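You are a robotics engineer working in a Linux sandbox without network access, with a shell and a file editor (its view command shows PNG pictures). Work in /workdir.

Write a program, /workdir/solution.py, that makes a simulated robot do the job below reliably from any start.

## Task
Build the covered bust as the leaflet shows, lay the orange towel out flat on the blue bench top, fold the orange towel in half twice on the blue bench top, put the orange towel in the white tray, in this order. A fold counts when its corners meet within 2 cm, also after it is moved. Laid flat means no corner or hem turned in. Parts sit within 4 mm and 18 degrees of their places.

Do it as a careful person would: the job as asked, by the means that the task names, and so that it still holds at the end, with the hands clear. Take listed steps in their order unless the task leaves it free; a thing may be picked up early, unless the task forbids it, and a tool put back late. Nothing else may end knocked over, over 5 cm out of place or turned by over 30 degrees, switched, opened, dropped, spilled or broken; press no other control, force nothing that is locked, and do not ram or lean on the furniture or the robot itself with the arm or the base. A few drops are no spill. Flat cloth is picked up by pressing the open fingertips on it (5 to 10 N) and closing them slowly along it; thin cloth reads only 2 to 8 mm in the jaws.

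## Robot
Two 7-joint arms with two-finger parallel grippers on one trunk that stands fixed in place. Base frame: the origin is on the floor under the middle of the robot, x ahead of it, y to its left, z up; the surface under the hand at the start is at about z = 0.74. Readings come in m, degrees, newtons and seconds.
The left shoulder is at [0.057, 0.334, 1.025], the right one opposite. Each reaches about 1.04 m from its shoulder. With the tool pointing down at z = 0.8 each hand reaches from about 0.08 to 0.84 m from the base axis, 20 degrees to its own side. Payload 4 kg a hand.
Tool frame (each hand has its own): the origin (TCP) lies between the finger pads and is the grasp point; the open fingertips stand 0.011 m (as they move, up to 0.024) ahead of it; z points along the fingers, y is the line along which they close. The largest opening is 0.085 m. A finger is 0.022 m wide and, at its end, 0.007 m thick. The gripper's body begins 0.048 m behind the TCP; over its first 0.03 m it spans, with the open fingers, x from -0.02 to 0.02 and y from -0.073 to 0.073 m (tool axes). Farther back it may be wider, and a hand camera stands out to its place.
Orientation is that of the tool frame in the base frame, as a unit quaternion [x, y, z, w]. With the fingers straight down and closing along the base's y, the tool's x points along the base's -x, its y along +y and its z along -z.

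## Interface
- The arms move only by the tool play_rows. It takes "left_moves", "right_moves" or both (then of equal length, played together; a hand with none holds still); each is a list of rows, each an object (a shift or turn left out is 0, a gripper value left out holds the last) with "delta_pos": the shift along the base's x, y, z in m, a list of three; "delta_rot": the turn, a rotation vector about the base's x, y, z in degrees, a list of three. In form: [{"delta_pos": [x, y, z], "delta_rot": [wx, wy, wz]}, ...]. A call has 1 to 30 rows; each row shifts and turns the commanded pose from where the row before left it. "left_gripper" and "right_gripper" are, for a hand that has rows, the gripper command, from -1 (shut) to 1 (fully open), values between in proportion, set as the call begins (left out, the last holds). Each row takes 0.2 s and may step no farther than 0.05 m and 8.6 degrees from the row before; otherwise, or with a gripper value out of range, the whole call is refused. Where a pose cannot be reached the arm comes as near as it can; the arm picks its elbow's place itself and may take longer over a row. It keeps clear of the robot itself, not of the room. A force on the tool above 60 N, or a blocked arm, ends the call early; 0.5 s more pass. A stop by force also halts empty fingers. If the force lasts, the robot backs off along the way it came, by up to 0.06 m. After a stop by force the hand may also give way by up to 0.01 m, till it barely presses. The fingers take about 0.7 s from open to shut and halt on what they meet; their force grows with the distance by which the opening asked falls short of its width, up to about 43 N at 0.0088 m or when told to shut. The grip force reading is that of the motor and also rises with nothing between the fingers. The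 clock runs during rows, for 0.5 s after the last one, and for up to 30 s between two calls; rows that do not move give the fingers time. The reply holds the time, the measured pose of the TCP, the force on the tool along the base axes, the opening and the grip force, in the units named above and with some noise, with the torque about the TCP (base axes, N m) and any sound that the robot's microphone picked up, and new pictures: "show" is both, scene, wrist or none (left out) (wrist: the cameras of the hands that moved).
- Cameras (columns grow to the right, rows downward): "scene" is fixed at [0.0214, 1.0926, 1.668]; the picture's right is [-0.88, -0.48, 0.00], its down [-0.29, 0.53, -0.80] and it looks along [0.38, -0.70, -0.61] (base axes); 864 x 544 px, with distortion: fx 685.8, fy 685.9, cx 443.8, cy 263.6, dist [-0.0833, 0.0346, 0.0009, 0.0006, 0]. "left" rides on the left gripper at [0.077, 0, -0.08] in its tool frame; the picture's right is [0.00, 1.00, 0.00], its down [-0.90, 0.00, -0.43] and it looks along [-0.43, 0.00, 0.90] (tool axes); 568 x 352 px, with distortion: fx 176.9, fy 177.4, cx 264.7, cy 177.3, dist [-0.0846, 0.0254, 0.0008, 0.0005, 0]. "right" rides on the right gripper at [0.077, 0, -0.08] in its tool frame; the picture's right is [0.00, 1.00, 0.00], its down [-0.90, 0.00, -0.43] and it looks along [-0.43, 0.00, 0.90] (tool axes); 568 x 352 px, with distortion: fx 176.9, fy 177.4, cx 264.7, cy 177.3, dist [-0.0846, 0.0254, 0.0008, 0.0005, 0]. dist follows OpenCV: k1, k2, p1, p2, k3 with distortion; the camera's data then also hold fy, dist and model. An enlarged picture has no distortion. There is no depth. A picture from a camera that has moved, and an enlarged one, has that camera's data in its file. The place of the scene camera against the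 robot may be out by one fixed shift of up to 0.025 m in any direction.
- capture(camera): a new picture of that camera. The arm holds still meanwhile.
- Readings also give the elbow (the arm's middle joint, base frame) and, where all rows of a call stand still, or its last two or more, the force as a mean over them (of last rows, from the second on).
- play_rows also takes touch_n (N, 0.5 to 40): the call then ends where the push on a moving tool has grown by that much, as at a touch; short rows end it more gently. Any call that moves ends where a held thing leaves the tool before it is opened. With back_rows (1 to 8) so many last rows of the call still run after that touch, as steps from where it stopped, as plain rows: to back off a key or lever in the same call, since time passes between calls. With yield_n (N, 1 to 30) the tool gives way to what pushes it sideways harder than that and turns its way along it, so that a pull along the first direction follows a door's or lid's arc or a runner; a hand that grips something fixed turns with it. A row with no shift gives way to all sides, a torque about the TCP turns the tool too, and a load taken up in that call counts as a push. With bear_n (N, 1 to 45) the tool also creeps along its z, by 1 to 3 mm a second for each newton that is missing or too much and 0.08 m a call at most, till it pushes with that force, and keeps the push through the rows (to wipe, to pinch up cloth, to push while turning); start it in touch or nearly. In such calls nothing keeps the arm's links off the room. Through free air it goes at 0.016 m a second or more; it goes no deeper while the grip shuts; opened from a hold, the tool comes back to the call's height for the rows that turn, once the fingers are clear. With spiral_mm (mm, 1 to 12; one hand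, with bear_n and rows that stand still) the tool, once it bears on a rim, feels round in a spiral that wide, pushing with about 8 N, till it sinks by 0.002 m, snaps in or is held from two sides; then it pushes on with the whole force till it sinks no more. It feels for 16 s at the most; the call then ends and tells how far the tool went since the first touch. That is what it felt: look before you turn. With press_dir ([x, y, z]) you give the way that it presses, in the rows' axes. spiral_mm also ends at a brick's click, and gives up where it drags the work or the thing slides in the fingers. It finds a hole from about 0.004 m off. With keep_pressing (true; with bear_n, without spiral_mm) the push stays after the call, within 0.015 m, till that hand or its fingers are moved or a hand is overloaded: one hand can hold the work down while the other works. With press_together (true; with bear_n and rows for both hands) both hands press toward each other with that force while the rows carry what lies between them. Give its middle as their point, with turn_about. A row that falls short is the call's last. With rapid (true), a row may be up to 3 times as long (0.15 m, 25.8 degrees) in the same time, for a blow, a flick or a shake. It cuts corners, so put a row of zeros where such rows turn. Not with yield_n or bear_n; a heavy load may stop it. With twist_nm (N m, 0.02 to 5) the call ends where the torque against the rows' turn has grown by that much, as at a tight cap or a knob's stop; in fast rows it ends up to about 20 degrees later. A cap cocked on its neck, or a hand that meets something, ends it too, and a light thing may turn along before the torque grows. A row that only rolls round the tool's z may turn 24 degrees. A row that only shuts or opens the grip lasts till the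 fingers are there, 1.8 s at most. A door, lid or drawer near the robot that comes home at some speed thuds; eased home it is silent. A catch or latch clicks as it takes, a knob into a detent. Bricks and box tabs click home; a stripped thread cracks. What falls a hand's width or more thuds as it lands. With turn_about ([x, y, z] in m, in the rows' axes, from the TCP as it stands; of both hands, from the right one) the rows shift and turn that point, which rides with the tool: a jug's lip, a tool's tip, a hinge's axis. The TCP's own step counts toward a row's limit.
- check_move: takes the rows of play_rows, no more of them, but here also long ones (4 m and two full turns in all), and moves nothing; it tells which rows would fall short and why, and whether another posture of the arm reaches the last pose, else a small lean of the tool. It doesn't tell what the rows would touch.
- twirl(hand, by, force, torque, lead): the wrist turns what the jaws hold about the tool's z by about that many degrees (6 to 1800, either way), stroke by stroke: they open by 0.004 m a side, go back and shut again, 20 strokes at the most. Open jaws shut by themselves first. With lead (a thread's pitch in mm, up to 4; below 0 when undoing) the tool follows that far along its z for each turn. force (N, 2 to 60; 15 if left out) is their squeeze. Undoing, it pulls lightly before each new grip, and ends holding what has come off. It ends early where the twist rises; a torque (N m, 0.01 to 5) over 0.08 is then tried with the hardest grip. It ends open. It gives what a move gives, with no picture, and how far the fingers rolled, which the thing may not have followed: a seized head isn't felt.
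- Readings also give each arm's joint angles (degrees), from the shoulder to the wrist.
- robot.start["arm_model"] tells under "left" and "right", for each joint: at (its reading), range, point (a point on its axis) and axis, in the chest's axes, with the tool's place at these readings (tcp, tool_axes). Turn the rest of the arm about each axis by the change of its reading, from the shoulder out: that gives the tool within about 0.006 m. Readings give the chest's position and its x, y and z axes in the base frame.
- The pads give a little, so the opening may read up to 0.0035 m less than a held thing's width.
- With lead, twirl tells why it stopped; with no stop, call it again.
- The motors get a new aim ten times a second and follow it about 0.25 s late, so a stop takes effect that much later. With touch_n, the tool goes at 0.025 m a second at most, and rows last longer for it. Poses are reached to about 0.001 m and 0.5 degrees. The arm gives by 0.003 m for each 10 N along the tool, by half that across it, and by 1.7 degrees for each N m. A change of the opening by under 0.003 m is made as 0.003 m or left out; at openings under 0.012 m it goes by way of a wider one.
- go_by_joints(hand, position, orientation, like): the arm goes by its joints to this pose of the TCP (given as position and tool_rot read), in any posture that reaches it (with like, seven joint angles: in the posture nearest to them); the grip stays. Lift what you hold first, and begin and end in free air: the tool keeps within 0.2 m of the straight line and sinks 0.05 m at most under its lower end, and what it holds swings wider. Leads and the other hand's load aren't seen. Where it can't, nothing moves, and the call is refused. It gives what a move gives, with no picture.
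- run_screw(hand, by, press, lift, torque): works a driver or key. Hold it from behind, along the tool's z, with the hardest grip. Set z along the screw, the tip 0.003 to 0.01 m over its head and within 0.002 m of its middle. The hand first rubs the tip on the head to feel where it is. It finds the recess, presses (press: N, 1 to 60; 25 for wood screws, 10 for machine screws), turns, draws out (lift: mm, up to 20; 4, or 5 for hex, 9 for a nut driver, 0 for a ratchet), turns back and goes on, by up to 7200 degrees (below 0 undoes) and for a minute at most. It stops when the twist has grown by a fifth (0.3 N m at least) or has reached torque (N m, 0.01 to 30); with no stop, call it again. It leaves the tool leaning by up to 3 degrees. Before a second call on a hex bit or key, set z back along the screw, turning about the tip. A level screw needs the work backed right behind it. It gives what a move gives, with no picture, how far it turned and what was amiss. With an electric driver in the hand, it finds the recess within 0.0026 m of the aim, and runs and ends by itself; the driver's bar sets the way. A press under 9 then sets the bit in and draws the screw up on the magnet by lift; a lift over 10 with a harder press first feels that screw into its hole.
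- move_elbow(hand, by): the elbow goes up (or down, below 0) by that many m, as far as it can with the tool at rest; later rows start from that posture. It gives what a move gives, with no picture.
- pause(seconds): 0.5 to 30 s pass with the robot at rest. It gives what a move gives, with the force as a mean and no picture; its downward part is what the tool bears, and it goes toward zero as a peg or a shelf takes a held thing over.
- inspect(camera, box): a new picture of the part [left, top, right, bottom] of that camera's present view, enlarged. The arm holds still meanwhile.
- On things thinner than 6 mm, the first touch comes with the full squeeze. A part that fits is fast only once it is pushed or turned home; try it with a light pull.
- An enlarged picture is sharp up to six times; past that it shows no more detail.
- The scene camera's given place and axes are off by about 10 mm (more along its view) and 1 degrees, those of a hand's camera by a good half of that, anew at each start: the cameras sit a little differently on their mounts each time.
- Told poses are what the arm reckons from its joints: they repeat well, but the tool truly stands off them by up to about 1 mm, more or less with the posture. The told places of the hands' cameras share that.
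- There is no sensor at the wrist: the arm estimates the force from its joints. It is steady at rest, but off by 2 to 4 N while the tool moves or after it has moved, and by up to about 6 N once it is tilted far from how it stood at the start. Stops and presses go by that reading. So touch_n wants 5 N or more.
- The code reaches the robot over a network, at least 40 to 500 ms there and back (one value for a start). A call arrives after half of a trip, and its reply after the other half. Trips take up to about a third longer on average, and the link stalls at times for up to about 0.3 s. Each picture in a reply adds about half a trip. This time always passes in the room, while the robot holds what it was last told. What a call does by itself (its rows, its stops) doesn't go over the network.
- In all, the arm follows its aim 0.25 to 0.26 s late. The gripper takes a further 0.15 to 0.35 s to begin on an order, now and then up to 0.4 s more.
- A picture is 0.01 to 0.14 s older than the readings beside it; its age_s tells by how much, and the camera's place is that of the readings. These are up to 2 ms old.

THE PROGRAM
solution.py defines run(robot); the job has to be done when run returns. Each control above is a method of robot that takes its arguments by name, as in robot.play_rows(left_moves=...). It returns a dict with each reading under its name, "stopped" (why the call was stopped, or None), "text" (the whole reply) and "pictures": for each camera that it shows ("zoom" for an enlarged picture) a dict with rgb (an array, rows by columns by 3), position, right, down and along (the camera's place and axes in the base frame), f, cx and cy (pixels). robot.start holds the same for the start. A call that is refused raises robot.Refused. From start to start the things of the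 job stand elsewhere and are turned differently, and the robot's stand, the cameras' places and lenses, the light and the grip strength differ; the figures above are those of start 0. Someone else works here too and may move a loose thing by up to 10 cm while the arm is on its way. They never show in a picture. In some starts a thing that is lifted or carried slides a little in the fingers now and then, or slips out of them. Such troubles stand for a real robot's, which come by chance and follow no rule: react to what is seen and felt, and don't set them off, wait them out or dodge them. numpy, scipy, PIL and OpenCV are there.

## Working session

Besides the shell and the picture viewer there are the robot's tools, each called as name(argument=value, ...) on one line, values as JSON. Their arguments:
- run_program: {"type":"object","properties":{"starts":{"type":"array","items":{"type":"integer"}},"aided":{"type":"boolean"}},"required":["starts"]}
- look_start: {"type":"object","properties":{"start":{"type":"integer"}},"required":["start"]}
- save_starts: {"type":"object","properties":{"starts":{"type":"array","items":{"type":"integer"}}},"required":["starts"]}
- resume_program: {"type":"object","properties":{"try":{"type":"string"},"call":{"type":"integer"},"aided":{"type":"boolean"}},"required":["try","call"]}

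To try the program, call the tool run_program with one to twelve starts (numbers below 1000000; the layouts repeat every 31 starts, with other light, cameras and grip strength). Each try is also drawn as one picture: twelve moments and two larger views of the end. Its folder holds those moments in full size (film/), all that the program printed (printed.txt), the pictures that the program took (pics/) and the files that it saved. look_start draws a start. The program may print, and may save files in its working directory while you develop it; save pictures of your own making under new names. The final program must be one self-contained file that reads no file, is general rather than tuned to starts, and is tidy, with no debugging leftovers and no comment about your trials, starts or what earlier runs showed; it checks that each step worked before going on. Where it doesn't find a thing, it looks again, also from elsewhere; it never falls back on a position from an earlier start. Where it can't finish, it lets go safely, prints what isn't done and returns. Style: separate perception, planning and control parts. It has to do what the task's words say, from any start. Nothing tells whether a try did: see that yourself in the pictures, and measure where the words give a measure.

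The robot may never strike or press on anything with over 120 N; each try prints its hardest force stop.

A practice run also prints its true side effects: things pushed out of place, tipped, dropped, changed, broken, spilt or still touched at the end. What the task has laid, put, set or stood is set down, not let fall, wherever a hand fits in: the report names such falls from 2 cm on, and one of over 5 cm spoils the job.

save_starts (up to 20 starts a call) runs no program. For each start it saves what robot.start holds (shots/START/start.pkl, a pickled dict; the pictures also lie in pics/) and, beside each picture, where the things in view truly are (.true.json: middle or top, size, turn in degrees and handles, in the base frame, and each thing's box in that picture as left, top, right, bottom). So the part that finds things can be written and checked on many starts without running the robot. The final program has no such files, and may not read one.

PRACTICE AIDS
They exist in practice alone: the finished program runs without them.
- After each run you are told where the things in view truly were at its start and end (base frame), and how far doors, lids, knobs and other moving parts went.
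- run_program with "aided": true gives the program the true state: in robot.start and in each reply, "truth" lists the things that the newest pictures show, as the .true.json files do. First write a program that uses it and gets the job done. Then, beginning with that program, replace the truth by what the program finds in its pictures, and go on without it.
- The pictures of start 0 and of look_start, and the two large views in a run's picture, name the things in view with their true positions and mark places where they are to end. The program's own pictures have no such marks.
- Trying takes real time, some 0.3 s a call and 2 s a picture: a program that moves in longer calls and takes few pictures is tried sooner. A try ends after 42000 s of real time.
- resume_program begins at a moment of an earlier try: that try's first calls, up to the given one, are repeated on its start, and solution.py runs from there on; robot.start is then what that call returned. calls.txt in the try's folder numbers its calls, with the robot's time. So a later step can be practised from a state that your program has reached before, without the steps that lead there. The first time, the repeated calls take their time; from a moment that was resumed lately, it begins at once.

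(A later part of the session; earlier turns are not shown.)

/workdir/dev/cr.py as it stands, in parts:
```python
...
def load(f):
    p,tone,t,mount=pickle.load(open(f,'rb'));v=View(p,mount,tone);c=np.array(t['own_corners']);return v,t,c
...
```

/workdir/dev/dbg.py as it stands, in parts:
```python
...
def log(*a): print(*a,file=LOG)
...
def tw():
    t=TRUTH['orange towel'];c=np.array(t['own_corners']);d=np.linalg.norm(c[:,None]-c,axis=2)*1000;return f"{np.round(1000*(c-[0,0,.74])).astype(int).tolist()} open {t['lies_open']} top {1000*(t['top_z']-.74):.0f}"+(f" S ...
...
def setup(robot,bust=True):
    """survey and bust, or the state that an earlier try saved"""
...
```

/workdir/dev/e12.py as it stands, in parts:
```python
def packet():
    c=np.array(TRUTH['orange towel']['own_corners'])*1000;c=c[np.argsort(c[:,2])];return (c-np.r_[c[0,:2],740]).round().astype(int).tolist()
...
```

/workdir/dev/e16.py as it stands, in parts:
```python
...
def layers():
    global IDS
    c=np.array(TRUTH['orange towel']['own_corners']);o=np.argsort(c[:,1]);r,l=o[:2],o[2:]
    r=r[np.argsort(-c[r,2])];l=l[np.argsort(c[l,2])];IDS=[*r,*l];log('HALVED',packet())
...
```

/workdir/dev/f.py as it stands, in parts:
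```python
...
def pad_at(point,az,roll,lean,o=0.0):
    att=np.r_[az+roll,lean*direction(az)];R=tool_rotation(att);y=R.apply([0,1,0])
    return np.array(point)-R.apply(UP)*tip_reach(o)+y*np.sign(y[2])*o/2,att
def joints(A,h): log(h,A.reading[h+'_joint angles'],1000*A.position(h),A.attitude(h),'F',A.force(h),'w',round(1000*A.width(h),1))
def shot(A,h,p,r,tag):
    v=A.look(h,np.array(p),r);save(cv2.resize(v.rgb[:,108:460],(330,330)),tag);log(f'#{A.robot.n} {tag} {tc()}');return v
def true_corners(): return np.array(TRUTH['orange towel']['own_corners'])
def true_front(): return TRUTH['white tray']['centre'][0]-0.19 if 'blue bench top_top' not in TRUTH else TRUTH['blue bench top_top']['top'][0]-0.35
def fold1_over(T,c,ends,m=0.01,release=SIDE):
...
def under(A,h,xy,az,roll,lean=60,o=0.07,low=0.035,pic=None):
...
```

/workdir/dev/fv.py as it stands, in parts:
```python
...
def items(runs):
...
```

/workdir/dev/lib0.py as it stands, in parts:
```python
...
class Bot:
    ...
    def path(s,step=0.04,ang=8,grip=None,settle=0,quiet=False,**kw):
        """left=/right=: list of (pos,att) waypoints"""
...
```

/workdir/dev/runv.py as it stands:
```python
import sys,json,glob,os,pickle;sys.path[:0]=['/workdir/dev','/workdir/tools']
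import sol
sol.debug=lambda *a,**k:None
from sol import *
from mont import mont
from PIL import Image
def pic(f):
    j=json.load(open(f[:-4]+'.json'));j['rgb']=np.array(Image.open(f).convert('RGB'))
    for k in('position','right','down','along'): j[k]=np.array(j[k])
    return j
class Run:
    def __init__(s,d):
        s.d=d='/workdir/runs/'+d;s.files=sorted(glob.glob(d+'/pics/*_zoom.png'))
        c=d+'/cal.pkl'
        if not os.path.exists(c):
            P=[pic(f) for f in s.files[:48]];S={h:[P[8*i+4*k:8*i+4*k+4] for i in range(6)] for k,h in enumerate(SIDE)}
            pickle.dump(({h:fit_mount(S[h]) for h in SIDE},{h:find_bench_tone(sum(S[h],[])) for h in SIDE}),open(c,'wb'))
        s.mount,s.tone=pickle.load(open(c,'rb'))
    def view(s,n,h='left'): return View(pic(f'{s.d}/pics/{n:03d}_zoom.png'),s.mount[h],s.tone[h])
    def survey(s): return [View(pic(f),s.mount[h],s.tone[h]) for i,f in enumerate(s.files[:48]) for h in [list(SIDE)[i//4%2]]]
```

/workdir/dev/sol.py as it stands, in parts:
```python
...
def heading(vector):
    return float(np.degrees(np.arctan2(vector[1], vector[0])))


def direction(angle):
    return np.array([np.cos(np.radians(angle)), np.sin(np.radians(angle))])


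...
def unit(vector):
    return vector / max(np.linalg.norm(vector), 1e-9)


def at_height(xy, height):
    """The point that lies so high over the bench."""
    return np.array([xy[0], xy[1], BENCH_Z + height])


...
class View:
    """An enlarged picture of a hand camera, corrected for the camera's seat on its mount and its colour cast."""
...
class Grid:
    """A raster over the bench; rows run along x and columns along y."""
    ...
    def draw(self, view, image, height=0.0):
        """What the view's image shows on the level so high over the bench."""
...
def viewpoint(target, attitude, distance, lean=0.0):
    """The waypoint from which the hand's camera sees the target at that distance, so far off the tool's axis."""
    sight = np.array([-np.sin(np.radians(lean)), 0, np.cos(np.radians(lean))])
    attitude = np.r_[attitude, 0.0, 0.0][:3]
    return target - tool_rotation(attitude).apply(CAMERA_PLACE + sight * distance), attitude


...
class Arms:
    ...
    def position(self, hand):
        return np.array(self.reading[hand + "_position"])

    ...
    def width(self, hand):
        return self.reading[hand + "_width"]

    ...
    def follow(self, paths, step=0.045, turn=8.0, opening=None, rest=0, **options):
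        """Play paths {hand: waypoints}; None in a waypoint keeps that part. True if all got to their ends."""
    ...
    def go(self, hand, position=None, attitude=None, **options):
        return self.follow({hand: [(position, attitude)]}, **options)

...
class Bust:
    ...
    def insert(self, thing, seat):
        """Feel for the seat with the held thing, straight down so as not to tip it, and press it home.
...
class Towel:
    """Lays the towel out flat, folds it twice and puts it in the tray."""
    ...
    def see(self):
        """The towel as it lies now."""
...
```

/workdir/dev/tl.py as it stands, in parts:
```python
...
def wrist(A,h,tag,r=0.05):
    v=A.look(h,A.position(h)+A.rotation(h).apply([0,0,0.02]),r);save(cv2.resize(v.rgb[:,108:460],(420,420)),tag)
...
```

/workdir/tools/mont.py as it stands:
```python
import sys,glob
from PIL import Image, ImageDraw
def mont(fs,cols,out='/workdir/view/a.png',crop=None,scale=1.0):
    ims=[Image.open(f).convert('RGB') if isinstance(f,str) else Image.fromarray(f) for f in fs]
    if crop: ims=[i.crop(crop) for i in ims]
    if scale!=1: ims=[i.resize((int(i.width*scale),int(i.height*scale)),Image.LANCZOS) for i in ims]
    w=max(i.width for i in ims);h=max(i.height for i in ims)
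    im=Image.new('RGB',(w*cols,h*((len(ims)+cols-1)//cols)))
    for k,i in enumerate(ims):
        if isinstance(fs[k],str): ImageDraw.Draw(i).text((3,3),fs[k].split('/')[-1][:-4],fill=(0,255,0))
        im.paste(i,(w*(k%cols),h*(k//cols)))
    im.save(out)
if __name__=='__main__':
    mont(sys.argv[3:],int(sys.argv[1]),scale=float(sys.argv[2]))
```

```bash
cd /workdir && cat src/45_cloth_plan.py
```

```text
# ======================================================================================
# Planning: pinches of the towel and the paths that lay it
# ======================================================================================

PINCH_OPENING = 0.038
PINCH_DEPTH = 0.035
PINCH_INSET = 0.013
HEM_MARGIN = 0.045
STROKE = 0.045
SHUT_FINGERTIP = 0.0238
# spot: where the fingers meet; inward: from the edge into the cloth, where only the outer finger is to move, else zero
Pinch = namedtuple("Pinch", "spot inward opening press", defaults=(np.zeros(2), PINCH_OPENING, 7))
# front: the x of the bench's front edge; middle: the y about which the towel is laid; columns: what stands round it
Site = namedtuple("Site", "front middle columns")


def find_site(plan, columns):
    """The strip of the bench, from its front edge on, that has room for the open towel and suits both arms best."""
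    spots = plan.grid.spots(plan.top)
    front = spots[np.abs(spots[:, 1]) < 0.1, 0].min()
    beside = columns[columns[:, 0] - columns[:, 2] < front + TOWEL_WIDTH + 0.02]
    middles = np.arange(-0.3, 0.2, 0.005)
    gaps = np.abs(middles[:, None] - beside[:, 1]) - beside[:, 2] - TOWEL_LENGTH / 2 - 0.2 * (beside[:, 3] - BENCH_Z)
    middle = middles[np.argmax(np.minimum(gaps.min(axis=1, initial=1.0), 0.04) - 0.1 * np.abs(middles))]
    return Site(front, middle, columns)


def fingertips_at(spot, attitude, height=0.0):
    """The waypoint that puts the lowest edge of the fingertips at that spot and height."""
    along = tool_rotation(attitude).apply(UP)
    return at_height(spot, height + 0.011 * np.linalg.norm(along[:2])) - along * SHUT_FINGERTIP, attitude


def raised(waypoint, by):
    return waypoint[0] + by * UP, waypoint[1]


def shifted(waypoint, by):
    return waypoint[0] + np.r_[by, 0], waypoint[1]


def hand_over(hand, spot, height, yaw, site, lean=(0.0, 0.0)):
    """The waypoint with the fingertips there, leaned further if a tall neighbour or the arm's length asks for it."""
    azimuth = heading(spot - SHOULDER[hand][:2])
    yaw = azimuth + SIDE[hand] * np.clip(SIDE[hand] * (yaw - azimuth), 20, 305)
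    tall = site.columns[site.columns[:, 3] > BENCH_Z + 0.1]
    toward = min(tall[:, :2] - spot, key=np.linalg.norm, default=np.zeros(2))
    for extra in range(0, 30, 5):
        waypoint = fingertips_at(spot, np.r_[yaw, lean + extra * unit(toward)], height)
        if clearance(waypoint, hand_balls(PINCH_OPENING), tall) > 0.018:
            break
    return fingertips_at(spot, leaned_to_reach(hand, *waypoint)[1], height)


def workable(paths, site, opening=PINCH_OPENING, gap=0.004):
    """Whether all waypoints of the paths {hand: waypoints} are within reach and clear of the things round the site."""
    return all(reachable(hand, *waypoint) and clearance(waypoint, hand_balls(opening), site.columns) > gap
               for hand, path in paths.items() for waypoint in path)


def open_fingers(pinch, waypoint):
    """Where the hand comes down for the pinch that ends at the waypoint."""
    return shifted(waypoint, -pinch.inward * pinch.opening / 2)


def approaches(holds):
    """Paths from high above down to where the open fingers are about to touch; holds are {hand: (pinch, waypoint)}."""
    return {hand: [leaned_to_reach(hand, *raised(open_fingers(*hold), by)) for by in (0.24, 0.11, 0.04, 0.007)]
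            for hand, hold in holds.items()}


def pinch_waypoints(hand, pinch, site):
    """The ways (cost, waypoint) in which the hand can make the pinch with both fingertips level."""
    for turn, pitch in product((90, -90), range(-40, 41, 8)):
        yaw = heading(pinch.inward) + turn
        waypoint = fingertips_at(pinch.spot, unwound(hand, at_height(pinch.spot, 0), np.r_[yaw, pitch * direction(yaw)]))
        start = open_fingers(pinch, waypoint)
        if workable({hand: [start, raised(start, 0.05), raised(waypoint, 0.002)]}, site):
            yield abs(pitch) / 8, waypoint


def corner_pinch(corner, hem=None):
    """A pinch across the corner's tip, or else square to that one of its hems."""
    if hem is None:
        inward = unit(corner.hems.sum(axis=0))
        return Pinch(corner.tip + (PINCH_DEPTH + 0.008) * inward, inward)
    along, other = corner.hems[hem], corner.hems[1 - hem]
    inward = unit(other - (other @ along) * along)
    return Pinch(corner.tip + PINCH_INSET * along + PINCH_DEPTH * other, inward)


def on_the_bench(pinch, site):
    return min(pinch.spot[0], pinch.spot[0] - pinch.opening * pinch.inward[0]) > site.front + 0.002


def hem_pinches(cloth):
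    """Pairs of pinches (worth, pinches, short) on what may be one hem: at both its corners, or at one and farther along."""
    for one, two in combinations(cloth.corners, 2):
        length, line = np.linalg.norm(two.tip - one.tip), unit(two.tip - one.tip)
        hems = np.argmax(one.hems @ line), np.argmin(two.hems @ line)
        askew = np.degrees(np.arccos(np.clip([one.hems[hems[0]] @ line, -two.hems[hems[1]] @ line], -1, 1)))
        short = hems[0] == one.striped, hems[1] == two.striped
        full = TOWEL_WIDTH if short[0] else TOWEL_LENGTH
        worth = (np.sqrt(one.score * two.score) * np.exp(-(askew @ askew) / 50 ** 2)
                 * np.interp(length / full, [0.5, 0.7, 0.9, 1.04, 1.1], [0, 0.6, 1, 1, 0])
                 * (0.1 if short[0] != short[1] else 0.7 if short[0] else 1) * (1 if hems[0] != hems[1] else 0.5))
        yield worth, [corner_pinch(one, hems[0]), corner_pinch(two, hems[1])], any(short)
    for corner, hem in product(cloth.corners, (0, 1)):
        points = cloth.hem_from(corner, hem)
        length = np.linalg.norm(points[-1] - corner.tip)
        if length > 0.14:
            first = corner_pinch(corner, hem)
            inward = turned(unit(points[-1] - points[-6]), 90)
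            inward *= np.sign(inward @ first.inward)
            worth = corner.score * np.interp(length, [0.14, 0.25], [0.28, 0.38])
            yield worth, [first, Pinch(points[-3] + PINCH_DEPTH * inward, inward)], hem == corner.striped


def long_side_pinches(cloth):
    """Pairs of pinches (worth, pinches, short) at the ends of the near and the far side of a towel that lies open."""
    for side, inward in ((0, cloth.box.axes[0]), (2, -cloth.box.axes[0])):
        gaps, points = cloth.shortfall(side), np.linspace(*cloth.box.corners[side:side + 2], 25)
        ends = np.argmin(gaps[:3] + [0, 0.007, 0.014]), 24 - np.argmin(gaps[:-4:-1] + [0, 0.007, 0.014])
        along = unit(points[-1] - points[0])
        tips = [cloth.outline[np.linalg.norm(cloth.outline - points[end], axis=1).argmin()] for end in ends]
        yield (1 - 8 * (gaps[0] + gaps[-1]),
               [Pinch(tip + way * PINCH_INSET * along + PINCH_DEPTH * inward, inward) for tip, way in zip(tips, (1, -1))], False)


def gap_between(waypoints):
    """The least gap between the two hands."""
    balls = hand_balls(PINCH_OPENING)
    left, right = (position + tool_rotation(attitude).apply(balls[:, :3]) for position, attitude in waypoints)
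    return (np.linalg.norm(left[:, None] - right, axis=2) - balls[:, 3] - balls[:, 3:]).min()


def hoisting_paths(holds, site):
    """Paths that take two pinches up and side by side, with the pads facing the robot."""
    left, right = (holds[hand][0].spot for hand in SIDE)
    span, swing = np.linalg.norm(left - right), wrap(90 - heading(left - right))
    start, end = (left + right) / 2, np.array([site.front + 0.1, site.middle])
    paths = {hand: [] for hand in SIDE}
    for (hand, side), share in product(SIDE.items(), np.linspace(0, 1, 5)):
        pinch, (_, attitude) = holds[hand]
        turn = swing + wrap(-heading(pinch.inward) - swing, 180)
        spot = start + share * (end - start) + side * span / 2 * direction(90 - (1 - share) * swing)
        paths[hand].append(hand_over(hand, spot, 0.08 + 0.24 * share, attitude[0] + share * turn, site, (1 - share) * attitude[1:]))
    return paths


def two_hand_holds(pinches, site):
    """Holds of two pinches and the hoisting paths on from them, the handiest first."""
    options = []
    for order in (pinches, pinches[::-1]):
        crossing = abs(wrap(heading(order[0].spot - order[1].spot) - 90))
        for ways in product(*(pinch_waypoints(hand, pinch, site) for hand, pinch in zip(SIDE, order))):
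            gap = gap_between([waypoint for _, waypoint in ways])
            if crossing < 115 and gap > 0.012:
                holds = {hand: (pinch, waypoint) for hand, pinch, (_, waypoint) in zip(SIDE, order, ways)}
                options.append((sum(cost for cost, _ in ways) + crossing / 30 - 50 * min(gap, 0.06), holds))
    for _, holds in sorted(options, key=lambda option: option[0]):
        paths = hoisting_paths(holds, site)
        if workable(paths, site) and min(map(gap_between, zip(*paths.values()))) > 0.012:
            yield holds, paths


def paths_across_front(site, span, yaws, course):
    """Paths of the two hands side by side through a course of (distance from the front edge, height)."""
    return {hand: [hand_over(hand, np.array([site.front + ahead, site.middle + side * span / 2]), height, yaws[hand], site)
                   for ahead, height in course] for hand, side in SIDE.items()}


def forward_paths(site, span, yaws):
    """Paths that lay a hanging sheet by drawing it up over the bench's front edge."""
    beyond = site.columns[np.abs(site.columns[:, 1] - site.middle) < span / 2 + 0.02]
    end = min(HEM_MARGIN + TOWEL_WIDTH - PINCH_DEPTH, beyond[:, 0].min(initial=2.0) - site.front - 0.04)
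    course = [(-0.05, 0.28), (-0.05, 0.09), (0.03, 0.04), (0.14, 0.03), (end - 0.03, 0.02), (end, 0.005)]
    return paths_across_front(site, span, yaws, course)


def sideways_paths(site, span, yaws, inward):
    """Paths (and their way along y) that swing a hanging sheet round and lay it across the bench, the best first."""
    x = site.front + HEM_MARGIN + PINCH_INSET + max(span, 0.2) / 2
    course = [(0.5, -0.08, 0.37), (0.9, -0.17, 0.37), (1, -0.18, 0.33), (1, -0.11, 0.27), (1, 0, 0.16), (1, 0.12, 0.03), (1, 0.165, 0.005)]
    options = sorted(product((90, -90, 65, -65), (1, -1), (15, 30, 40)),
                     key=lambda option: option[2] - abs(option[0]) + option[1] * (20 * turned(inward, option[0])[1] - 3))
    for swing, way, lean in options:
        paths = {hand: [hand_over(hand, [x, site.middle + way * ahead] + side * span / 2 * direction(90 + share * swing),
                                  height, yaws[hand] + share * swing, site, (0, -side * share * lean))
                        for share, ahead, height in course] for hand, side in SIDE.items()}
        if workable(paths, site):
            yield paths, way


def trailing_path(hand, start, middle, site):
    """The path that hangs the towel from one pinch and then lays it across the bench toward the hand's own side."""
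    yaw, x = SIDE[hand] * 180, site.front + 0.135
    end = site.middle + (0.27 if hand == "left" else -0.16)
    above = [(middle + start[0][:2]) / 2, (middle + [x, site.middle]) / 2]
    return [raised(start, 0.06), hand_over(hand, above[0], 0.22, (2 * start[1][0] + yaw) / 3, site),
            hand_over(hand, above[1], 0.4, (start[1][0] + 2 * yaw) / 3, site),
            *(hand_over(hand, np.array([x, end - SIDE[hand] * back]), height, yaw, site)
              for back, height in ((0.43, 0.45), (0.42, 0.4), (0.35, 0.32), (0.2, 0.16), (0.07, 0.03), (0, 0.005)))]


def one_hand_holds(cloth, site):
    """Holds by which to hang the towel from one hand, those at its own corners first."""
    pinches = [(corner.score, corner_pinch(corner)) for corner in cloth.corners]
    for point in cloth.outline[::40]:
        inward = unit(cloth.middle - point)
        pinches.append((np.linalg.norm(cloth.middle - point) - 0.3, Pinch(point + PINCH_DEPTH * inward, inward)))
    options = []
    for (score, pinch), hand in product(pinches, SIDE):
        for cost, waypoint in pinch_waypoints(hand, pinch, site) if on_the_bench(pinch, site) else ():
            trails = SIDE[hand] * turned(pinch.inward, SIDE[hand] * 180 - waypoint[1][0])[1] < 0
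            options.append((cost - 10 * score - 2 * trails, {hand: (pinch, waypoint)}))
    return [holds for _, holds in sorted(options, key=lambda option: option[0])]


def corner_stroke(cloth, site, corner):
    """The hold (hand, waypoint) of one hand on the open towel, and the other's path that strokes that corner outward."""
    stroker, holder = ("left", "right") if corner in (0, 3) else ("right", "left")
    tip = cloth.box.corners[corner]
    way = unit(tip - cloth.middle)
    yaw = SIDE[stroker] * 90 + wrap(heading(way), 180)
    start = min(-0.06, -0.035 - 2 * cloth.corner_gaps[corner])
    for end in np.arange(0.008, -0.025, -0.004):
        course = [(start - 0.02, 0.03), (start - 0.015, 0.012), (start, 0.0045), (end, 0.0045), (end, 0.05)]
        path = [hand_over(stroker, tip + ahead * way, height, yaw, site) for ahead, height in course]
        if workable({stroker: path}, site, 0.0):
            return holder, hand_over(holder, cloth.middle - 0.09 * way, 0, SIDE[holder] * 90, site), stroker, path
    return None


def smoothing_drag(cloth, site, suspect, tried):
    """A drag of the open towel away from its worst side, which unrolls what is turned under there; or None.

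    Returns that side and, for each hand, the waypoint at which it presses and its shift. The suspect side goes first.
    """
    corners, axes, sides = cloth.box
    lacking = np.maximum([TOWEL_WIDTH, TOWEL_LENGTH] - sides, 0)
    missing = {side: cloth.shortfall(side).max() + lacking[side % 2] for side in {0, 1, 2, 3} - tried}
    for side in sorted(missing, key=lambda side: 0.003 * (side % 2) - 0.008 * (side == suspect) - missing[side]):
        way, leading = axes[side % 2] * (1 if side < 2 else -1), corners[[side - 2, side - 1]]
        aims = dict(zip(SIDE, leading[np.argsort(-leading[:, 1])]))
        if side % 2:
            aims = {"left" if way[1] > 0 else "right": leading.mean(axis=0)}
        for length in np.arange(np.clip(2 * missing[side], 0.035, 0.07), 0.02, -0.01) if missing[side] > 0.008 else ():
            drags = {}
            for hand, aim in aims.items():
                aim = aim + [max(site.front + 0.012 - aim[0] - length * way[0], 0), 0]
                waypoint = hand_over(hand, cloth.nearest_inside(aim, 0.014), 0, SIDE[hand] * 90, site)
                drags[hand] = waypoint, length * way + 0.004 * SIDE[hand] * axes[1]
            if workable({hand: [start, shifted(start, by)] for hand, (start, by) in drags.items()}, site, 0.012, 0.008):
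                return side, drags
    return None


# ======================================================================================
# Planning: the folds and the way into the tray
# ======================================================================================
# A fold pinches up the line of the crease, lets both halves hang in front of the bench and draws them back onto it.

FOLD_OPENINGS = 0.04, 0.06
STOW_OPENING = 0.07
TWO_LAYERS = 0.0034  # a pinch that reads less has only the top layer
LAYER_LEAD = 0.002  # by how much each layer of the upper half is pinched nearer to its end, as it lies inside the bend
Fold = namedtuple("Fold", "holds hoist lay")


def first_fold(cloth, site):
    """The fold along the towel's length."""
    corners, _ = cloth.quadrilateral
    ends = {"left": corners[[0, 3]].mean(axis=0), "right": corners[[1, 2]].mean(axis=0)}
    along, inset = unit(ends["left"] - ends["right"]), 0.017
    span, yaws = np.linalg.norm(ends["left"] - ends["right"]) - 2 * inset, {hand: 90 * side for hand, side in SIDE.items()}
    holds = {}
    for hand, side in SIDE.items():
        spot = ends[hand] - side * inset * along + LAYER_LEAD * turned(along, 90)
        holds[hand] = Pinch(spot, opening=FOLD_OPENINGS[0]), hand_over(hand, spot, 0, heading(along) - 90 + yaws[hand], site)
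    hoist = paths_across_front(site, span, yaws, [(-0.045, 0.16), (-0.045, 0.05)])
    return Fold(holds, {hand: [raised(holds[hand][1], 0.16), *hoist[hand]] for hand in SIDE},
                paths_across_front(site, span, yaws, [(0.02, 0.025), (0.14, 0.02), (0.17, 0.008)]))


def second_fold(cloth, site):
    """The fold across the halved towel. The left hand takes the near end of the crease and swings it to the left."""
    corners, _ = cloth.quadrilateral
    along = unit(corners[0] + corners[3] - corners[1] - corners[2])
    middle, across = corners.mean(axis=0) - 2 * LAYER_LEAD * along, turned(along, -90)
    swing = -90 - heading(across)
    offsets = {"left": -0.0425, "right": 0.0565}  # well inside the open side, so that both layers are caught
    pitches, leans = {"left": 33, "right": -3}, {"left": 27, "right": -8}

    def waypoint(hand, centre, height, share):
        way = turned(across, share * swing)
        yaw = unwound(hand, at_height(middle, 0), np.r_[heading(across) + 180, 0, 0])[0] + share * swing
        lean = ((1 - share) * pitches[hand] + share * leans[hand]) * way
        return fingertips_at(centre + offsets[hand] * way, np.r_[yaw, lean], height)

    def paths(course):
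        return {hand: [waypoint(hand, np.array([site.front + ahead, site.middle]), height, 1) for ahead, height in course]
                for hand in SIDE}

    holds = {hand: (Pinch(middle + offsets[hand] * across, opening=FOLD_OPENINGS[1], press=8), waypoint(hand, middle, 0, 0)) for hand in SIDE}
    hoist = paths([(-0.045, 0.22), (-0.045, 0.06)])
    return Fold(holds, {hand: [waypoint(hand, middle, 0.22, share) for share in (0, 0.5, 1)] + hoist[hand] for hand in SIDE},
                paths([(0.02, 0.03), (0.19, 0.025), (0.22, 0.012)]))


def stowing(cloth, crease_side, tray, site):
    """The right hand's pinch of the folded towel, and the low path that draws it over the tray's rim.

    The fingers close along the crease, where the outer layer binds the others, so that none is drawn out.
    """
    corners, _ = cloth.quadrilateral
    edge = max((corners + np.roll(corners, 1, axis=0)) / 2 - corners.mean(axis=0), key=lambda edge: edge @ crease_side)
    ahead = unit(edge)
    crease, end = corners.mean(axis=0) + edge - 0.016 * ahead, placed([0, -0.068, 0], tray)[:2]
    length, way = np.linalg.norm(end - crease), unit(end - crease)
    path = []
    for gone_by in np.linspace(0, length, 15):
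        spot = crease + gone_by * way
        lag = 2 * np.arctan(np.tan(np.radians(wrap(heading(ahead) - heading(way))) / 2) * np.exp(-gone_by / 0.09))
        height = np.interp(turned(spot - tray[:2], -tray[2])[1], [-0.068, -0.02, 0.04, 0.15, 0.22], [0.02, 0.043, 0.048, 0.048, 0.022])
        path.append(hand_over("right", spot, height if gone_by else 0, heading(way) + np.degrees(lag), site))
    return {"right": (Pinch(crease, opening=STOW_OPENING, press=9), path[0])}, {"right": [*path[1:], raised(path[-1], -0.011)]}
```

```bash
cd /workdir && cat src/70_towel.py src/80_run.py; cat mk.sh; cat tools/last.sh
```

```text
# ======================================================================================
# Job: the towel
# ======================================================================================


class Towel:
    """Lays the towel out flat, folds it twice and puts it in the tray."""

    def __init__(self, place):
        self.place, self.arms = place, place.arms
        self.site = find_site(place.plan, place.obstacles())
        self.near = np.array([self.site.front + 0.22, self.site.middle])
        self.folds, self.crease_side, self.poor_lays = 0, None, 0
        self.held_side, self.dragged, self.ironed = None, set(), set()
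        debug(f'site {self.site[:2]}')

    def fold_and_stow(self):
        """Look, and make the move that the towel is ready for. Where a fold has gone wrong, it is laid out anew."""
        for _ in range(100):
            cloth = self.see()
            if self.folds == 2 and cloth.lies_quartered(self.crease_side):
                debug('QUARTERED')
                if self.place.plan.tray_holds(cloth.outline):
                    return
                self.stow(cloth)
            elif self.folds >= 1 and cloth.lies_halved(direction(0)) and self.fold(cloth, second_fold(cloth, self.site), self.take_ridge):
                self.folds = 2
            elif cloth.lies_flat() and self.fold(cloth, first_fold(cloth, self.site), self.take):
                self.folds = 1
            else:
                self.spread(cloth)
        raise Trouble("the towel did not come to lie as it should")

    def view_from_above(self, spot, distance=0.45):
        """A view straight down on the spot, with the other hand out of the way."""
        arms, target = self.arms, at_height(spot, 0)
        hand = "left" if spot[1] > 0 else "right"
        outward = unit((target - SHOULDER[hand])[:2])
        goals = [viewpoint(target, np.r_[SIDE[hand] * 180, [10, 0] + lean * outward], distance, 10) for lean in range(0, 45, 5)]
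        goal = {**HOME, hand: next((goal for goal in goals if reachable(hand, *goal)), goals[-1])}
        arms.follow({each: [leaned_to_reach(each, np.r_[arms.position(each)[:2], max(arms.position(each)[2], 1.0)],
                                            arms.attitude(each)), goal[each]] for each in SIDE}, opening=FULL_OPENING, rest=1)
        return arms.look(hand, target, 0.48 * distance)

    def see(self):
        """The towel as it lies now."""
        height = 0.002 * 2 ** self.folds + 0.004 * self.place.plan.tray_holds(self.near)
        for distance in (0.45, 0.45, 0.55, 0.45):
            view = self.view_from_above(self.near, distance)
            cloth = Cloth(view, self.near, height)
            debug_view(view, cloth)
            if cloth.area > 0.006:
                self.near = (cloth.outline.min(axis=0) + cloth.outline.max(axis=0)) / 2
                if cloth.whole:
                    return cloth
            else:
                self.place.survey(SURVEY[:3])
                if self.place.plan.towel.any():
                    self.near = np.median(self.place.plan.grid.spots(self.place.plan.towel), axis=0)
        if cloth.area <= 0.006:
            raise Trouble("the towel was not found")
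        return cloth

    def holding(self, hands):
        return all(0.0008 < self.arms.width(hand) < 0.02 for hand in hands)

    def come_down(self, cloth, holds):
        """Bring the open fingers to the cloth. False, with the hands still clear, if it has been moved meanwhile."""
        arms, paths = self.arms, approaches(holds)
        hand, (pinch, _) = next(iter(holds.items()))
        for idle in SIDE.keys() - holds.keys():
            arms.go(idle, *HOME[idle])
        if not arms.follow({hand: path[:2] for hand, path in paths.items()}, opening=pinch.opening, rest=1):
            debug('hover short')
            arms.go_home()
            return False
        if not cloth.still_at(arms.look(hand, at_height(pinch.spot, 0), 0.06), pinch.spot):
            debug('towel moved')
            return False
        return arms.follow({hand: path[2:] for hand, path in paths.items()}, step=0.014)

    def take(self, cloth, holds, least=0.0014):
        """Pinch the towel. False, with the hands clear again, if they did not catch that thickness of it."""
        arms, pinches = self.arms, {hand: pinch for hand, (pinch, _) in holds.items()}
        if not self.come_down(cloth, holds):
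            return False
        arms.pinch(pinches)
        debug(f'pinched {[(hand, holds[hand][1][1], round(1000 * arms.width(hand), 1)) for hand in holds]}')
        if all(arms.width(hand) > least for hand in holds):
            return True
        arms.unpinch(holds, next(iter(pinches.values())).opening)
        return False

    def take_ridge(self, cloth, holds):
        """Pinch up both layers with the right hand, and close the left on the ridge, since a second press shifts them."""
        arms, (pinch, left), (first, right) = self.arms, holds["left"], holds["right"]
        if not self.come_down(cloth, {"left": (pinch, raised(left, 0.045)), "right": (first, right)}):
            return False
        arms.pinch({"right": first})
        arms.go("right", *raised(right, 0.022), step=0.008, rest=2)
        debug(f'ridge {1000 * arms.width("right"):.1f}')
        if arms.width("right") > TWO_LAYERS:
            arms.go("left", *raised(left, 0.008), step=0.012)
            arms.close_slowly("left")
            debug(f'ridge left {1000 * arms.width("left"):.1f}')
            if arms.width("left") < TWO_LAYERS:
                arms.grip(["left"], pinch.opening, rest=3)
                arms.pinch({"left": pinch})
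                debug(f'ridge left again {1000 * arms.width("left"):.1f}')
            if arms.width("left") > TWO_LAYERS:
                return True
            arms.unpinch(["left"], pinch.opening)
        arms.go("right", *raised(right, 0.004), step=0.008)
        arms.unpinch(["right"], first.opening)
        return False

    def let_go(self, hands, outward=(0, 0), stroke=0.012):
        """Open so that the inner fingers stay, stroke the pinched fold outward as far as there is room, and rise."""
        arms, opening, outward = self.arms, 0.024, np.array(outward)
        starts = {hand: arms.waypoint(hand) for hand in hands}
        stroke = next((length for length in np.arange(stroke, 0, -0.004) if all(
            clearance(shifted(start, length * outward), hand_balls(opening), self.site.columns) > 0.005 for start in starts.values())), 0)
        arms.follow({hand: [shifted(start, min(opening / 2, stroke) * outward)] for hand, start in starts.items()},
                    step=0.008, opening=opening, rest=2)
        arms.follow({hand: [raised(shifted(start, stroke * outward), by) for by in (0, 0.06)] for hand, start in starts.items()},
                    step=0.009)

    def laid_anew(self, near, held_side=None):
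        self.near, self.held_side, self.dragged, self.ironed = near, held_side, set(), set()

    def trail(self, hand, middle):
        """Hang the towel from the hand and lay it across the bench. The other hand goes out of the way first."""
        arms = self.arms
        for idle in SIDE.keys() - {hand}:
            arms.follow({idle: [raised(arms.waypoint(idle), 0.06), HOME[idle]]}, opening=PINCH_OPENING)
        done = arms.follow({hand: trailing_path(hand, arms.waypoint(hand), middle, self.site)}, step=0.022, turn=6)
        debug(f'trailed {hand} {done} {arms.width(hand)}')
        self.laid_anew(arms.position(hand)[:2] - [0, SIDE[hand] * 0.2 * done])
        self.let_go([hand], (0, SIDE[hand]), STROKE)

    def give_up_hold(self):
        """Lay down whatever the hands still hold."""
        holder = max(SIDE, key=lambda hand: self.holding([hand]))
        debug(f'give up {[self.arms.width(hand) for hand in SIDE]}')
        if self.holding([holder]):
            self.trail(holder, self.arms.position(holder)[:2])

    def stretch(self):
        """Draw the hands apart until the cloth between them is taut. Returns the span just short of that."""
        arms, step = self.arms, 0.008
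        arms.grip(SIDE, 0, rest=3)
        slack = arms.tension()
        while self.holding(SIDE):
            span = np.linalg.norm(arms.position("left") - arms.position("right"))
            if span > 1.04 * TOWEL_LENGTH or arms.tension() - slack > 5:
                debug(f'stretched {span:.3f}')
                return span - step
            arms.follow({hand: [shifted(arms.waypoint(hand), [0, side * step / 2])] for hand, side in SIDE.items()}, rest=2)
        return np.inf

    def lay(self, span, inward, short):
        """Lay the sheet that hangs between the hands, with its long side across the bench."""
        arms, site = self.arms, self.site
        paths, outward, held_side = forward_paths(site, span, arms.yaw), (1, 0), 2
        for sideways, way in sideways_paths(site, span, arms.yaw, inward) if short and span < 0.8 * TOWEL_LENGTH else ():
            if arms.can_follow(sideways):
                paths, outward, held_side = sideways, (0, way), 2 + way
                break
        arms.follow(paths, step=0.022, turn=6)
        down = all(arms.position(hand)[2] < BENCH_Z + 0.07 and arms.position(hand)[0] > site.front for hand in SIDE)
        debug(f'laid inward {inward} outward {outward} {down}')
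        if down:
            self.let_go(SIDE, outward, STROKE)
            self.laid_anew(np.array([site.front + 0.18, site.middle]), held_side)
        return down

    def lay_by_hem(self, cloth, pinches, short):
        """Take the towel at both ends of a hem and lay it. False if the arms cannot do that."""
        arms = self.arms
        for holds, paths in islice(two_hand_holds(pinches, self.site), 20):
            if arms.can_follow({hand: path[::3] + paths[hand] for hand, path in approaches(holds).items()}):
                break
        else:
            return False
        if self.take(cloth, holds):
            span = self.stretch() if arms.follow(paths, step=0.025, turn=6) else np.inf
            pinch, (_, attitude) = holds["left"]
            if not (span < TOWEL_LENGTH and self.lay(span, turned(pinch.inward, arms.yaw["left"] - attitude[0]), short)):
                self.give_up_hold()
        return True

    def lay_by_corner(self, cloth):
        """Hang the towel from one hand and lay it, so that its corners come to show."""
        for holds in one_hand_holds(cloth, self.site)[:12]:
            if self.arms.can_follow(approaches(holds)):
                if self.take(cloth, holds):
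                    self.trail(*holds, cloth.middle)
                return

    def smooth(self, cloth):
        """Drag the open towel so that a hem or corner that lies under it rolls out. False if no such drag is left."""
        side, drags = smoothing_drag(cloth, self.site, self.held_side, self.dragged) or (None, None)
        if side is None or len(self.dragged) >= 3:
            return False
        holds = {hand: (Pinch(start[0][:2], opening=0.012), start) for hand, (start, _) in drags.items()}
        if self.come_down(cloth, holds):
            self.arms.drag({hand: shift for hand, (_, shift) in drags.items()}, 0.012)
            self.arms.follow({hand: [raised(self.arms.waypoint(hand), 0.05)] for hand in drags}, step=0.02)
            self.dragged.add(side)
            debug(f'dragged from side {side} {[1000 * shift for _, shift in drags.values()]}')
        return True

    def iron(self, cloth):
        """Stroke a corner that is turned up outward, with the other hand holding the towel. False if none is left."""
        arms = self.arms
        for corner in np.argsort(-cloth.corner_gaps):
            plan = corner_stroke(cloth, self.site, corner)
            if cloth.corner_gaps[corner] > 0.006 and corner not in self.ironed and plan is not None:
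                holder, hold, stroker, path = plan
                if self.come_down(cloth, {hand: (Pinch(start[0][:2], opening=0), start) for hand, start in ((holder, hold), (stroker, path[1]))}):
                    arms.hold_down(holder)
                    arms.follow({stroker: path[1:]}, step=0.012)
                    arms.shift(holder, 0.05 * UP, step=0.02)
                    self.ironed.add(corner)
                    debug(f'ironed {corner} {1000 * cloth.corner_gaps}')
                return True
        return False

    def spread(self, cloth):
        """One move toward a flat towel: tidy it if it lies open, else lay it by a hem whose ends show, or by a corner."""
        remedies = (self.iron, self.smooth) if self.dragged else (self.smooth, self.iron)
        if cloth.lies_open() and any(remedy(cloth) for remedy in remedies):
            return
        self.poor_lays = 0 if cloth.lies_open() else self.poor_lays + 1
        pairs = [pair for pair in (long_side_pinches if cloth.lies_open() else hem_pinches)(cloth)
                 if pair[0] > 0.15 and all(on_the_bench(pinch, self.site) for pinch in pair[1])]
        pairs.sort(key=lambda pair: 0.5 * (pair[1][0].spot[0] + pair[1][1].spot[0]) - pair[0])
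        debug(f'pairs {[(round(float(odds), 2), np.round(1000 * np.r_[p[0].spot, p[1].spot]).astype(int).tolist(), int(s)) for odds, p, s in pairs[:2]]}')
        if self.poor_lays > 3 or self.folds == 2 or not any(self.lay_by_hem(cloth, *pair[1:]) for pair in pairs):
            self.lay_by_corner(cloth)
            self.poor_lays = 0
        self.folds = 0

    def fold(self, cloth, fold, take):
        """One try at that fold. False if the towel lies where the hands cannot make it."""
        arms = self.arms
        if not workable({hand: path[2:] for hand, path in approaches(fold.holds).items()}, self.site, fold.holds["right"][0].opening):
            debug('fold not workable')
            return False
        debug(f'FOLD {self.folds + 1}')
        if take(cloth, fold.holds):
            if arms.follow(fold.hoist, step=0.02, turn=6, rest=2) and arms.follow(fold.lay, step=0.015):
                self.let_go(SIDE, (1, 0))
                self.laid_anew(np.array([self.site.front + 0.13, self.site.middle]))
                self.crease_side = direction(0)
            else:
                self.give_up_hold()
        return True

    def stow(self, cloth):
        """One try at drawing the folded towel into the tray by its crease."""
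        arms = self.arms
        self.find_tray()
        holds, path = stowing(cloth, self.crease_side, self.place.plan.tray, self.site)
        debug('STOW')
        if self.take(cloth, holds, TWO_LAYERS):
            arms.follow(path, step=0.015)
            self.crease_side = direction(arms.yaw["right"])
            self.near = arms.position("right")[:2] - 0.08 * self.crease_side
            arms.unpinch(holds, STOW_OPENING)

    def find_tray(self):
        plan = self.place.plan
        if plan.tray is None or not plan.find_tray([self.view_from_above(plan.tray[:2])], 0.03):
            debug('tray not seen')
            self.place.survey()
        if self.place.plan.tray is None:
            raise Trouble("the tray was not found")
        debug(f'tray {self.place.plan.tray * [1000, 1000, 1]} {TRUTH["white tray"]["centre"]}')
        self.site = self.site._replace(columns=self.place.obstacles())

# ======================================================================================
# Job: the whole of it
# ======================================================================================


def run(robot):
    arms = Arms(robot)
    place = Workplace(arms)
    bust = Bust(place)
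    to_do = ["build the covered bust", "lay the towel flat, fold it twice and put it in the tray"]
    try:
        place.survey()
        bust.build()
        to_do.pop(0)
        arms.go_home()
        Towel(place).fold_and_stow()
        to_do.pop(0)
        arms.go_home()
        if not bust.covered():
            to_do.append("keep the bust covered")
            raise Trouble("the cover no longer shows on the stand")
        print("The covered bust is built, and the folded towel lies in the tray.")
    except (Trouble, robot.Refused) as trouble:
        print(f"Not done: {'; '.join(to_do)} ({trouble}).")
        arms.set_down()
    arms.go_home()
#!/bin/bash
cd /workdir; cat src/*.py > dev/sol.py; cat src/*.py dev/dbg.py > solution.py; for f in "$@"; do cat dev/$f.py >> solution.py; done; python3 -c "import ast;ast.parse(open('solution.py').read())"
#!/bin/bash
# last.sh N COLS SCALE : logs and pictures of the last N runs
cd /workdir; ds=$(ls -d runs/* | tail -$1)
for d in $ds; do grep -v " [lr] \[\[\|^state\|site\|^True" $d/log.txt | sed 's/| w .*//; s/array//g; s/, /,/g; s/  */ /g; s/area.*misfit/misfit/' | cut -c1-170; done
[ -n "$2" ] && python3 tools/mont.py $2 $3 $(for d in $ds; do ls $d/x*.png; done)
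```

```bash
cd /workdir && cat dev/cr.py; python3 - <<'E'
import json,glob
for f in sorted(glob.glob('shots/1/pics/*.true.json'))[:1]+sorted(glob.glob('start0/pics/*.true.json'))[:1]:
    d=json.load(open(f))
    for t in (d if isinstance(d,list) else d.get('things',d)):
        if 'bench' in t['name'] or 'tray' in t['name']: print(f,t)
E
cat > /tmp/edge.py <<'E'
import sys,json,pickle,numpy as np,cv2
sys.path.insert(0,'dev');from sol import *
st=pickle.load(open('runs/087_start1/state.pkl','rb'))
ims=[]
for n in (244,266,289):
    f=f'runs/088_start1/pics/{n}_zoom';d=json.load(open(f+'.json'));d['rgb']=cv2.imread(f+'.png')[...,::-1];print({k:v for k,v in d.items() if k!='rgb'})
    h='left' if n==244 else 'right'
    v=View(d,st['mount'][h]);g=Grid((0.32,-0.25),(0.42,0.3),0.0005);im=np.ascontiguousarray(g.draw(v,v.rgb,0))
    for x in (0.35,0.36,0.37,0.38):
        r=int(round((x-0.32)/0.0005))
        for c in range(0,1100,60): cv2.line(im,(c,r),(c+12,r),(255,255,0) if x==0.37 else (0,255,0),1)
    ims.append(im)
cv2.imwrite('view/a.png',np.vstack(ims)[...,::-1])
E
python3 /tmp/edge.py
```

```text
"""rectified towel views: cr.py COLS SCALE top*.pkl (true corners as dots)"""
import sys;sys.path.insert(0,'/workdir/dev')
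from runv import *
def load(f):
    p,tone,t,mount=pickle.load(open(f,'rb'));v=View(p,mount,tone);c=np.array(t['own_corners']);return v,t,c
def rect(v,mid,h=0.003,R=(0.16,0.22),cell=0.0008):
    xs=mid[0]-np.arange(-R[0],R[0],cell);ys=mid[1]-np.arange(-R[1],R[1],cell);X,Y=np.meshgrid(xs,ys,indexing='ij')
    uv=v.project(np.c_[X.ravel(),Y.ravel(),np.full(X.size,0.74+h)]).reshape(*X.shape,2).astype(np.float32)
    return cv2.remap(np.ascontiguousarray(v.rgb),uv[...,0],uv[...,1],cv2.INTER_CUBIC),lambda p:(int((mid[1]+R[1]-p[1])/cell),int((mid[0]+R[0]-p[0])/cell))
if __name__=='__main__':
    ims=[]
    for f in sys.argv[3:]:
        v,t,c=load(f);im,px=rect(v,t['centre'],R=eval(os.environ.get('R','(0.16,0.22)')))
        for p in c: cv2.circle(im,px(p),2,(0,255,0),-1)
        cv2.putText(im,f.split('/')[-2][4:]+f[-6:-4],(3,14),0,0.5,(255,255,0),1);ims.append(im)
    mont(ims,int(sys.argv[1]),scale=float(sys.argv[2]))
shots/1/pics/000_left.true.json {'name': 'blue bench top', 'top': [0.72, -0.15, 0.74], 'size': [1.28, 0.7], 'yaw': -90.0}
shots/1/pics/000_left.true.json {'name': 'white tray', 'top': [0.56, -0.52, 0.744], 'size': [0.216, 0.266], 'yaw': -90.0}
shots/1/pics/000_left.true.json {'name': 'white tray', 'centre': [0.56, -0.52, 0.755], 'size': [0.23, 0.28, 0.03], 'yaw': -90.0, 'tilt': 0, 'foot_top_z': [0.74, 0.77], 'box': [-630, -3, 34, 258]}
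{'position': [0.5485, -0.1154, 0.9538], 'right': [-0.9999, 0.0151, 0.0039], 'down': [0.0153, 0.9029, 0.4296], 'along': [0.003, 0.4297, -0.903], 'f': 652.8, 'cx': 286.6, 'cy': 240.6, 'age_s': 0.073}
{'position': [0.3349, -0.047, 0.7825], 'right': [0.4529, -0.2105, 0.8664], 'down': [-0.7168, -0.6638, 0.2134], 'along': [0.5302, -0.7177, -0.4516], 'f': 346.3, 'cx': 283.7, 'cy': 96.8, 'age_s': 0.078}
{'position': [0.5368, -0.1887, 1.1424], 'right': [-0.017, -0.9069, -0.4211], 'down': [-0.8624, -0.1998, 0.4652], 'along': [-0.5059, 0.3711, -0.7787], 'f': 533.0, 'cx': 389.9, 'cy': 351.7, 'age_s': 0.097}
```

View /workdir/view/a.png

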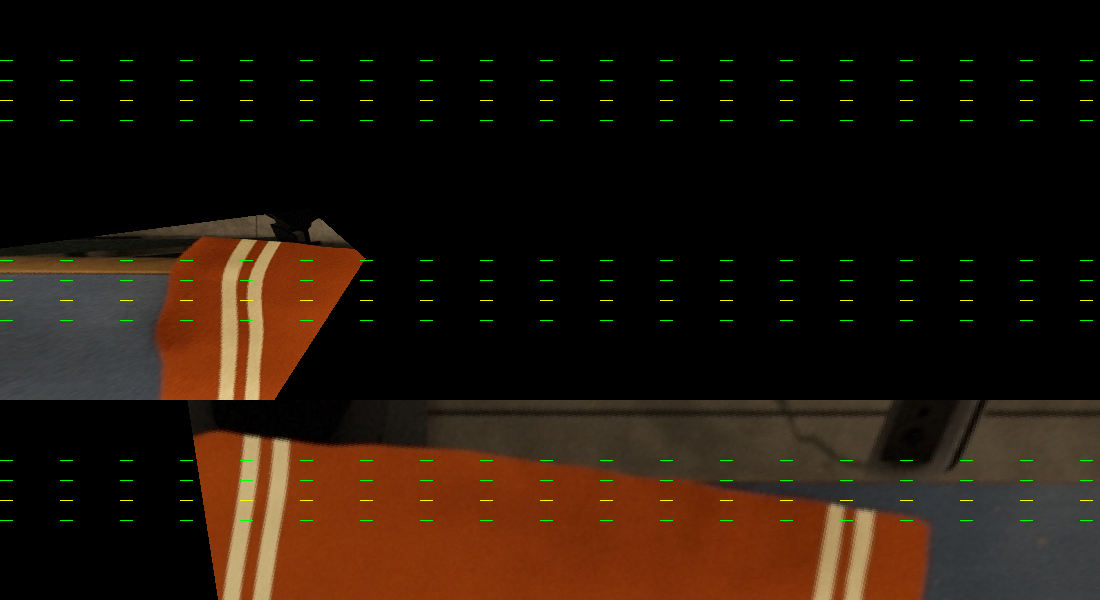

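```bash
cd /workdir && sed -i "s/TRUTH\['white tray'\]\['centre'\]\[0\]-0.19/TRUTH['white tray']['centre'][0]-0.20/; s/\['top'\]\[0\]-0.35/['top'][0]-0.36/" dev/f.py && cat > dev/e19.py <<'E'
def run(robot):
    S,A,P=setup(robot);T=Towel(P);T.near=np.array([T.site.front+0.18,T.site.middle]);c=T.see();F=true_front()
    th=-fold1_over(T,c,(0.082,0.135),m=0.07);c=T.see();log('front',F,T.site.front,th);layers()
    K=true_corners();kr=K[np.argsort(K[:,1])[:2]].mean(0);kl=K[np.argsort(K[:,1])[2:]].mean(0)
    def pic(tag,r=0.12,p=None): shot(A,'left',A.position('right') if p is None else p,r,tag)
    A.go('left',*viewpoint(at_height([F+0.03,0.25],0),np.r_[180,0,-25],0.38,10))
    xy=np.array([F-0.008,kl[1]-0.016]);under(A,'right',xy,30,90,pic=lambda t:(pic(t,0.08),wrist(A,'right',t,0.06)));pic('shut',0.08);wrist(A,'right','shut',0.06)
    if A.width('right')>0.01: return
    A.go('left',*viewpoint(at_height([F+0.06,0.07],0),np.r_[180,-5,-25],0.46,10))
    along=unit((kl-kr)[:2]);mid=(kl+kr)[:2]/2;end=xy-2*((xy-mid)@along)*along;az1=2*(heading(along)-90)-30
    def W(s):
        a=np.pi*s;k=(1-np.cos(a))/2
        return pad_at(at_height(xy+(end-xy)*k,0.002+0.012*s+0.12*np.sin(a)),30+(az1-30)*k,90-180*s,60)
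    for a,b in((0,.3),(.3,.5),(.5,.7),(.7,.85),(.85,1)):
        log(A.follow({'right':[W(s) for s in np.linspace(a,b,4)[1:]]},step=0.015,turn=6));joints(A,'right');pic(f'flip{b}',0.2,at_height([F+0.06,0.04],0.04))
    wrist(A,'right','end',0.06);tip=at_height(end,0.014)
    A.follow({'right':[pad_at(tip,az1,-90,60,0.02)]},step=0.005,opening=0.02,rest=2)
    A.follow({'right':[pad_at(tip-np.r_[0.04*direction(az1),z],az1,-90,60,0.02) for z in(0,-0.06)]},step=0.008)
    pic('free',0.15,at_height([F+0.06,-0.03],0.0));log('PACKET',packet(),tw())
E
./mk.sh x f e16 e19; grep -n "def true_front" dev/f.py
```

```text
10:def true_front(): return TRUTH['white tray']['centre'][0]-0.20 if 'blue bench top_top' not in TRUTH else TRUTH['blue bench top_top']['top'][0]-0.36
```

resume_program(try="087_start1", call=202, aided=true)

```text
start 1: the program ran to its end; ended at 393 s after 35 calls; force stops 0; side effects: bu towel is still touched; picture: runs/089_start1/film.png
truly, at the start (base frame, m): walnut plinth middle [0.424, 0.153, 0.761], turned -116.0 degrees; grey bust neck middle [0.521, 0.388, 0.772], turned -122.0 degrees; grey bust head middle [0.532, 0.096, 0.773], turned 123.0 degrees; clear dust cover middle [0.708, 0.323, 0.825], turned -138.0 degrees; orange towel middle [0.571, -0.214, 0.759], its own corners [[0.532, -0.182, 0.741], [0.63, -0.111, 0.754], [0.62, -0.21, 0.769], [0.516, -0.348, 0.741]], 30% lying open; blue bench top top [0.72, -0.15, 0.74], turned -90.0 degrees; white tray top [0.56, -0.52, 0.744], turned -90.0 degrees; bust stand middle [0.665, 0.14, 0.757], turned -90.0 degrees; white tray middle [0.56, -0.52, 0.755], turned -90.0 degrees; leaflet middle [0.876, -0.218, 0.873], turned -78.0 degrees
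truly, at the end (base frame, m): walnut plinth middle [0.666, 0.118, 0.781], turned -91.0 degrees; grey bust neck middle [0.666, 0.122, 0.814], turned -90.0 degrees; grey bust head middle [0.665, 0.148, 0.863], turned -90.0 degrees; clear dust cover middle [0.665, 0.138, 0.839], turned -137.0 degrees; orange towel middle [0.413, 0.062, 0.742], its own corners [[0.34, 0.231, 0.742], [0.324, 0.224, 0.747], [0.384, -0.135, 0.742], [0.384, -0.133, 0.741]], 50% lying open; blue bench top top [0.72, -0.15, 0.74], turned -90.0 degrees; white tray top [0.56, -0.523, 0.744], turned -90.0 degrees; bust stand middle [0.665, 0.14, 0.757], turned -90.0 degrees
```

```bash
cd /workdir && tools/last.sh 1 4 1.0
```

```text
#6 t333 VIEW1 [[691,-22,1],[416,-18,1],[412,-391,1],[683,-395,7]] open 1.0 top 9 misfit 4 sides [270.7 373.1 271.9 372.9]
#14 t352 pinched [('left',([89.2, 0. , 0. ]),2.4),('right',([-90.8, 0. , 0. ]),2.7)] 
#22 t372 VIEW2 [[333,237,-30],[333,233,-28],[384,-135,2],[385,-133,1]] open 0.5 top 12 PAIRS 4 misfit 15 sides [124.9 374.7 145.2 374.5]
front 0.36 0.36 8.994691255389146
HALVED [[25,26,-26,-26],[-186,-184,186,182],[2,1,-30,-28]]
right [69.1,59.8,-28.1,111.0,118.4,74.2,114.8] [304.8 219.7 807.1] [119.6 52.2 29.9] F [-0.4 -0.5 -0.4] w 70.4
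right [65.5,67.6,-23.0,107.7,128.2,71.7,110.5] [352.6 220.3 743.2] [120.2 51.8 30.2] F [-0.6 -0.3 1.4] w 70.4
#27 open [[343,236,-34],[336,232,-28],[384,-135,2],[385,-133,1]] open 0.5 top 12
#28 open [[343,236,-34],[335,232,-28],[384,-135,2],[385,-133,1]] open 0.5 top 12 w 84.7 70.4
right [67.1,66.5,-24.5,110.6,125.7,74.5,109.5] [332.5 208.3 753.7] [119.8 52.2 29.8] F [1.3 0. 0.6] w 11.2
#34 shut [[340,231,2],[324,224,7],[384,-135,2],[384,-133,1]] open 0.5 top 18
#35 shut [[340,231,2],[324,224,7],[384,-135,2],[384,-133,1]] open 0.5 top 18 w 84.7 11.2
```

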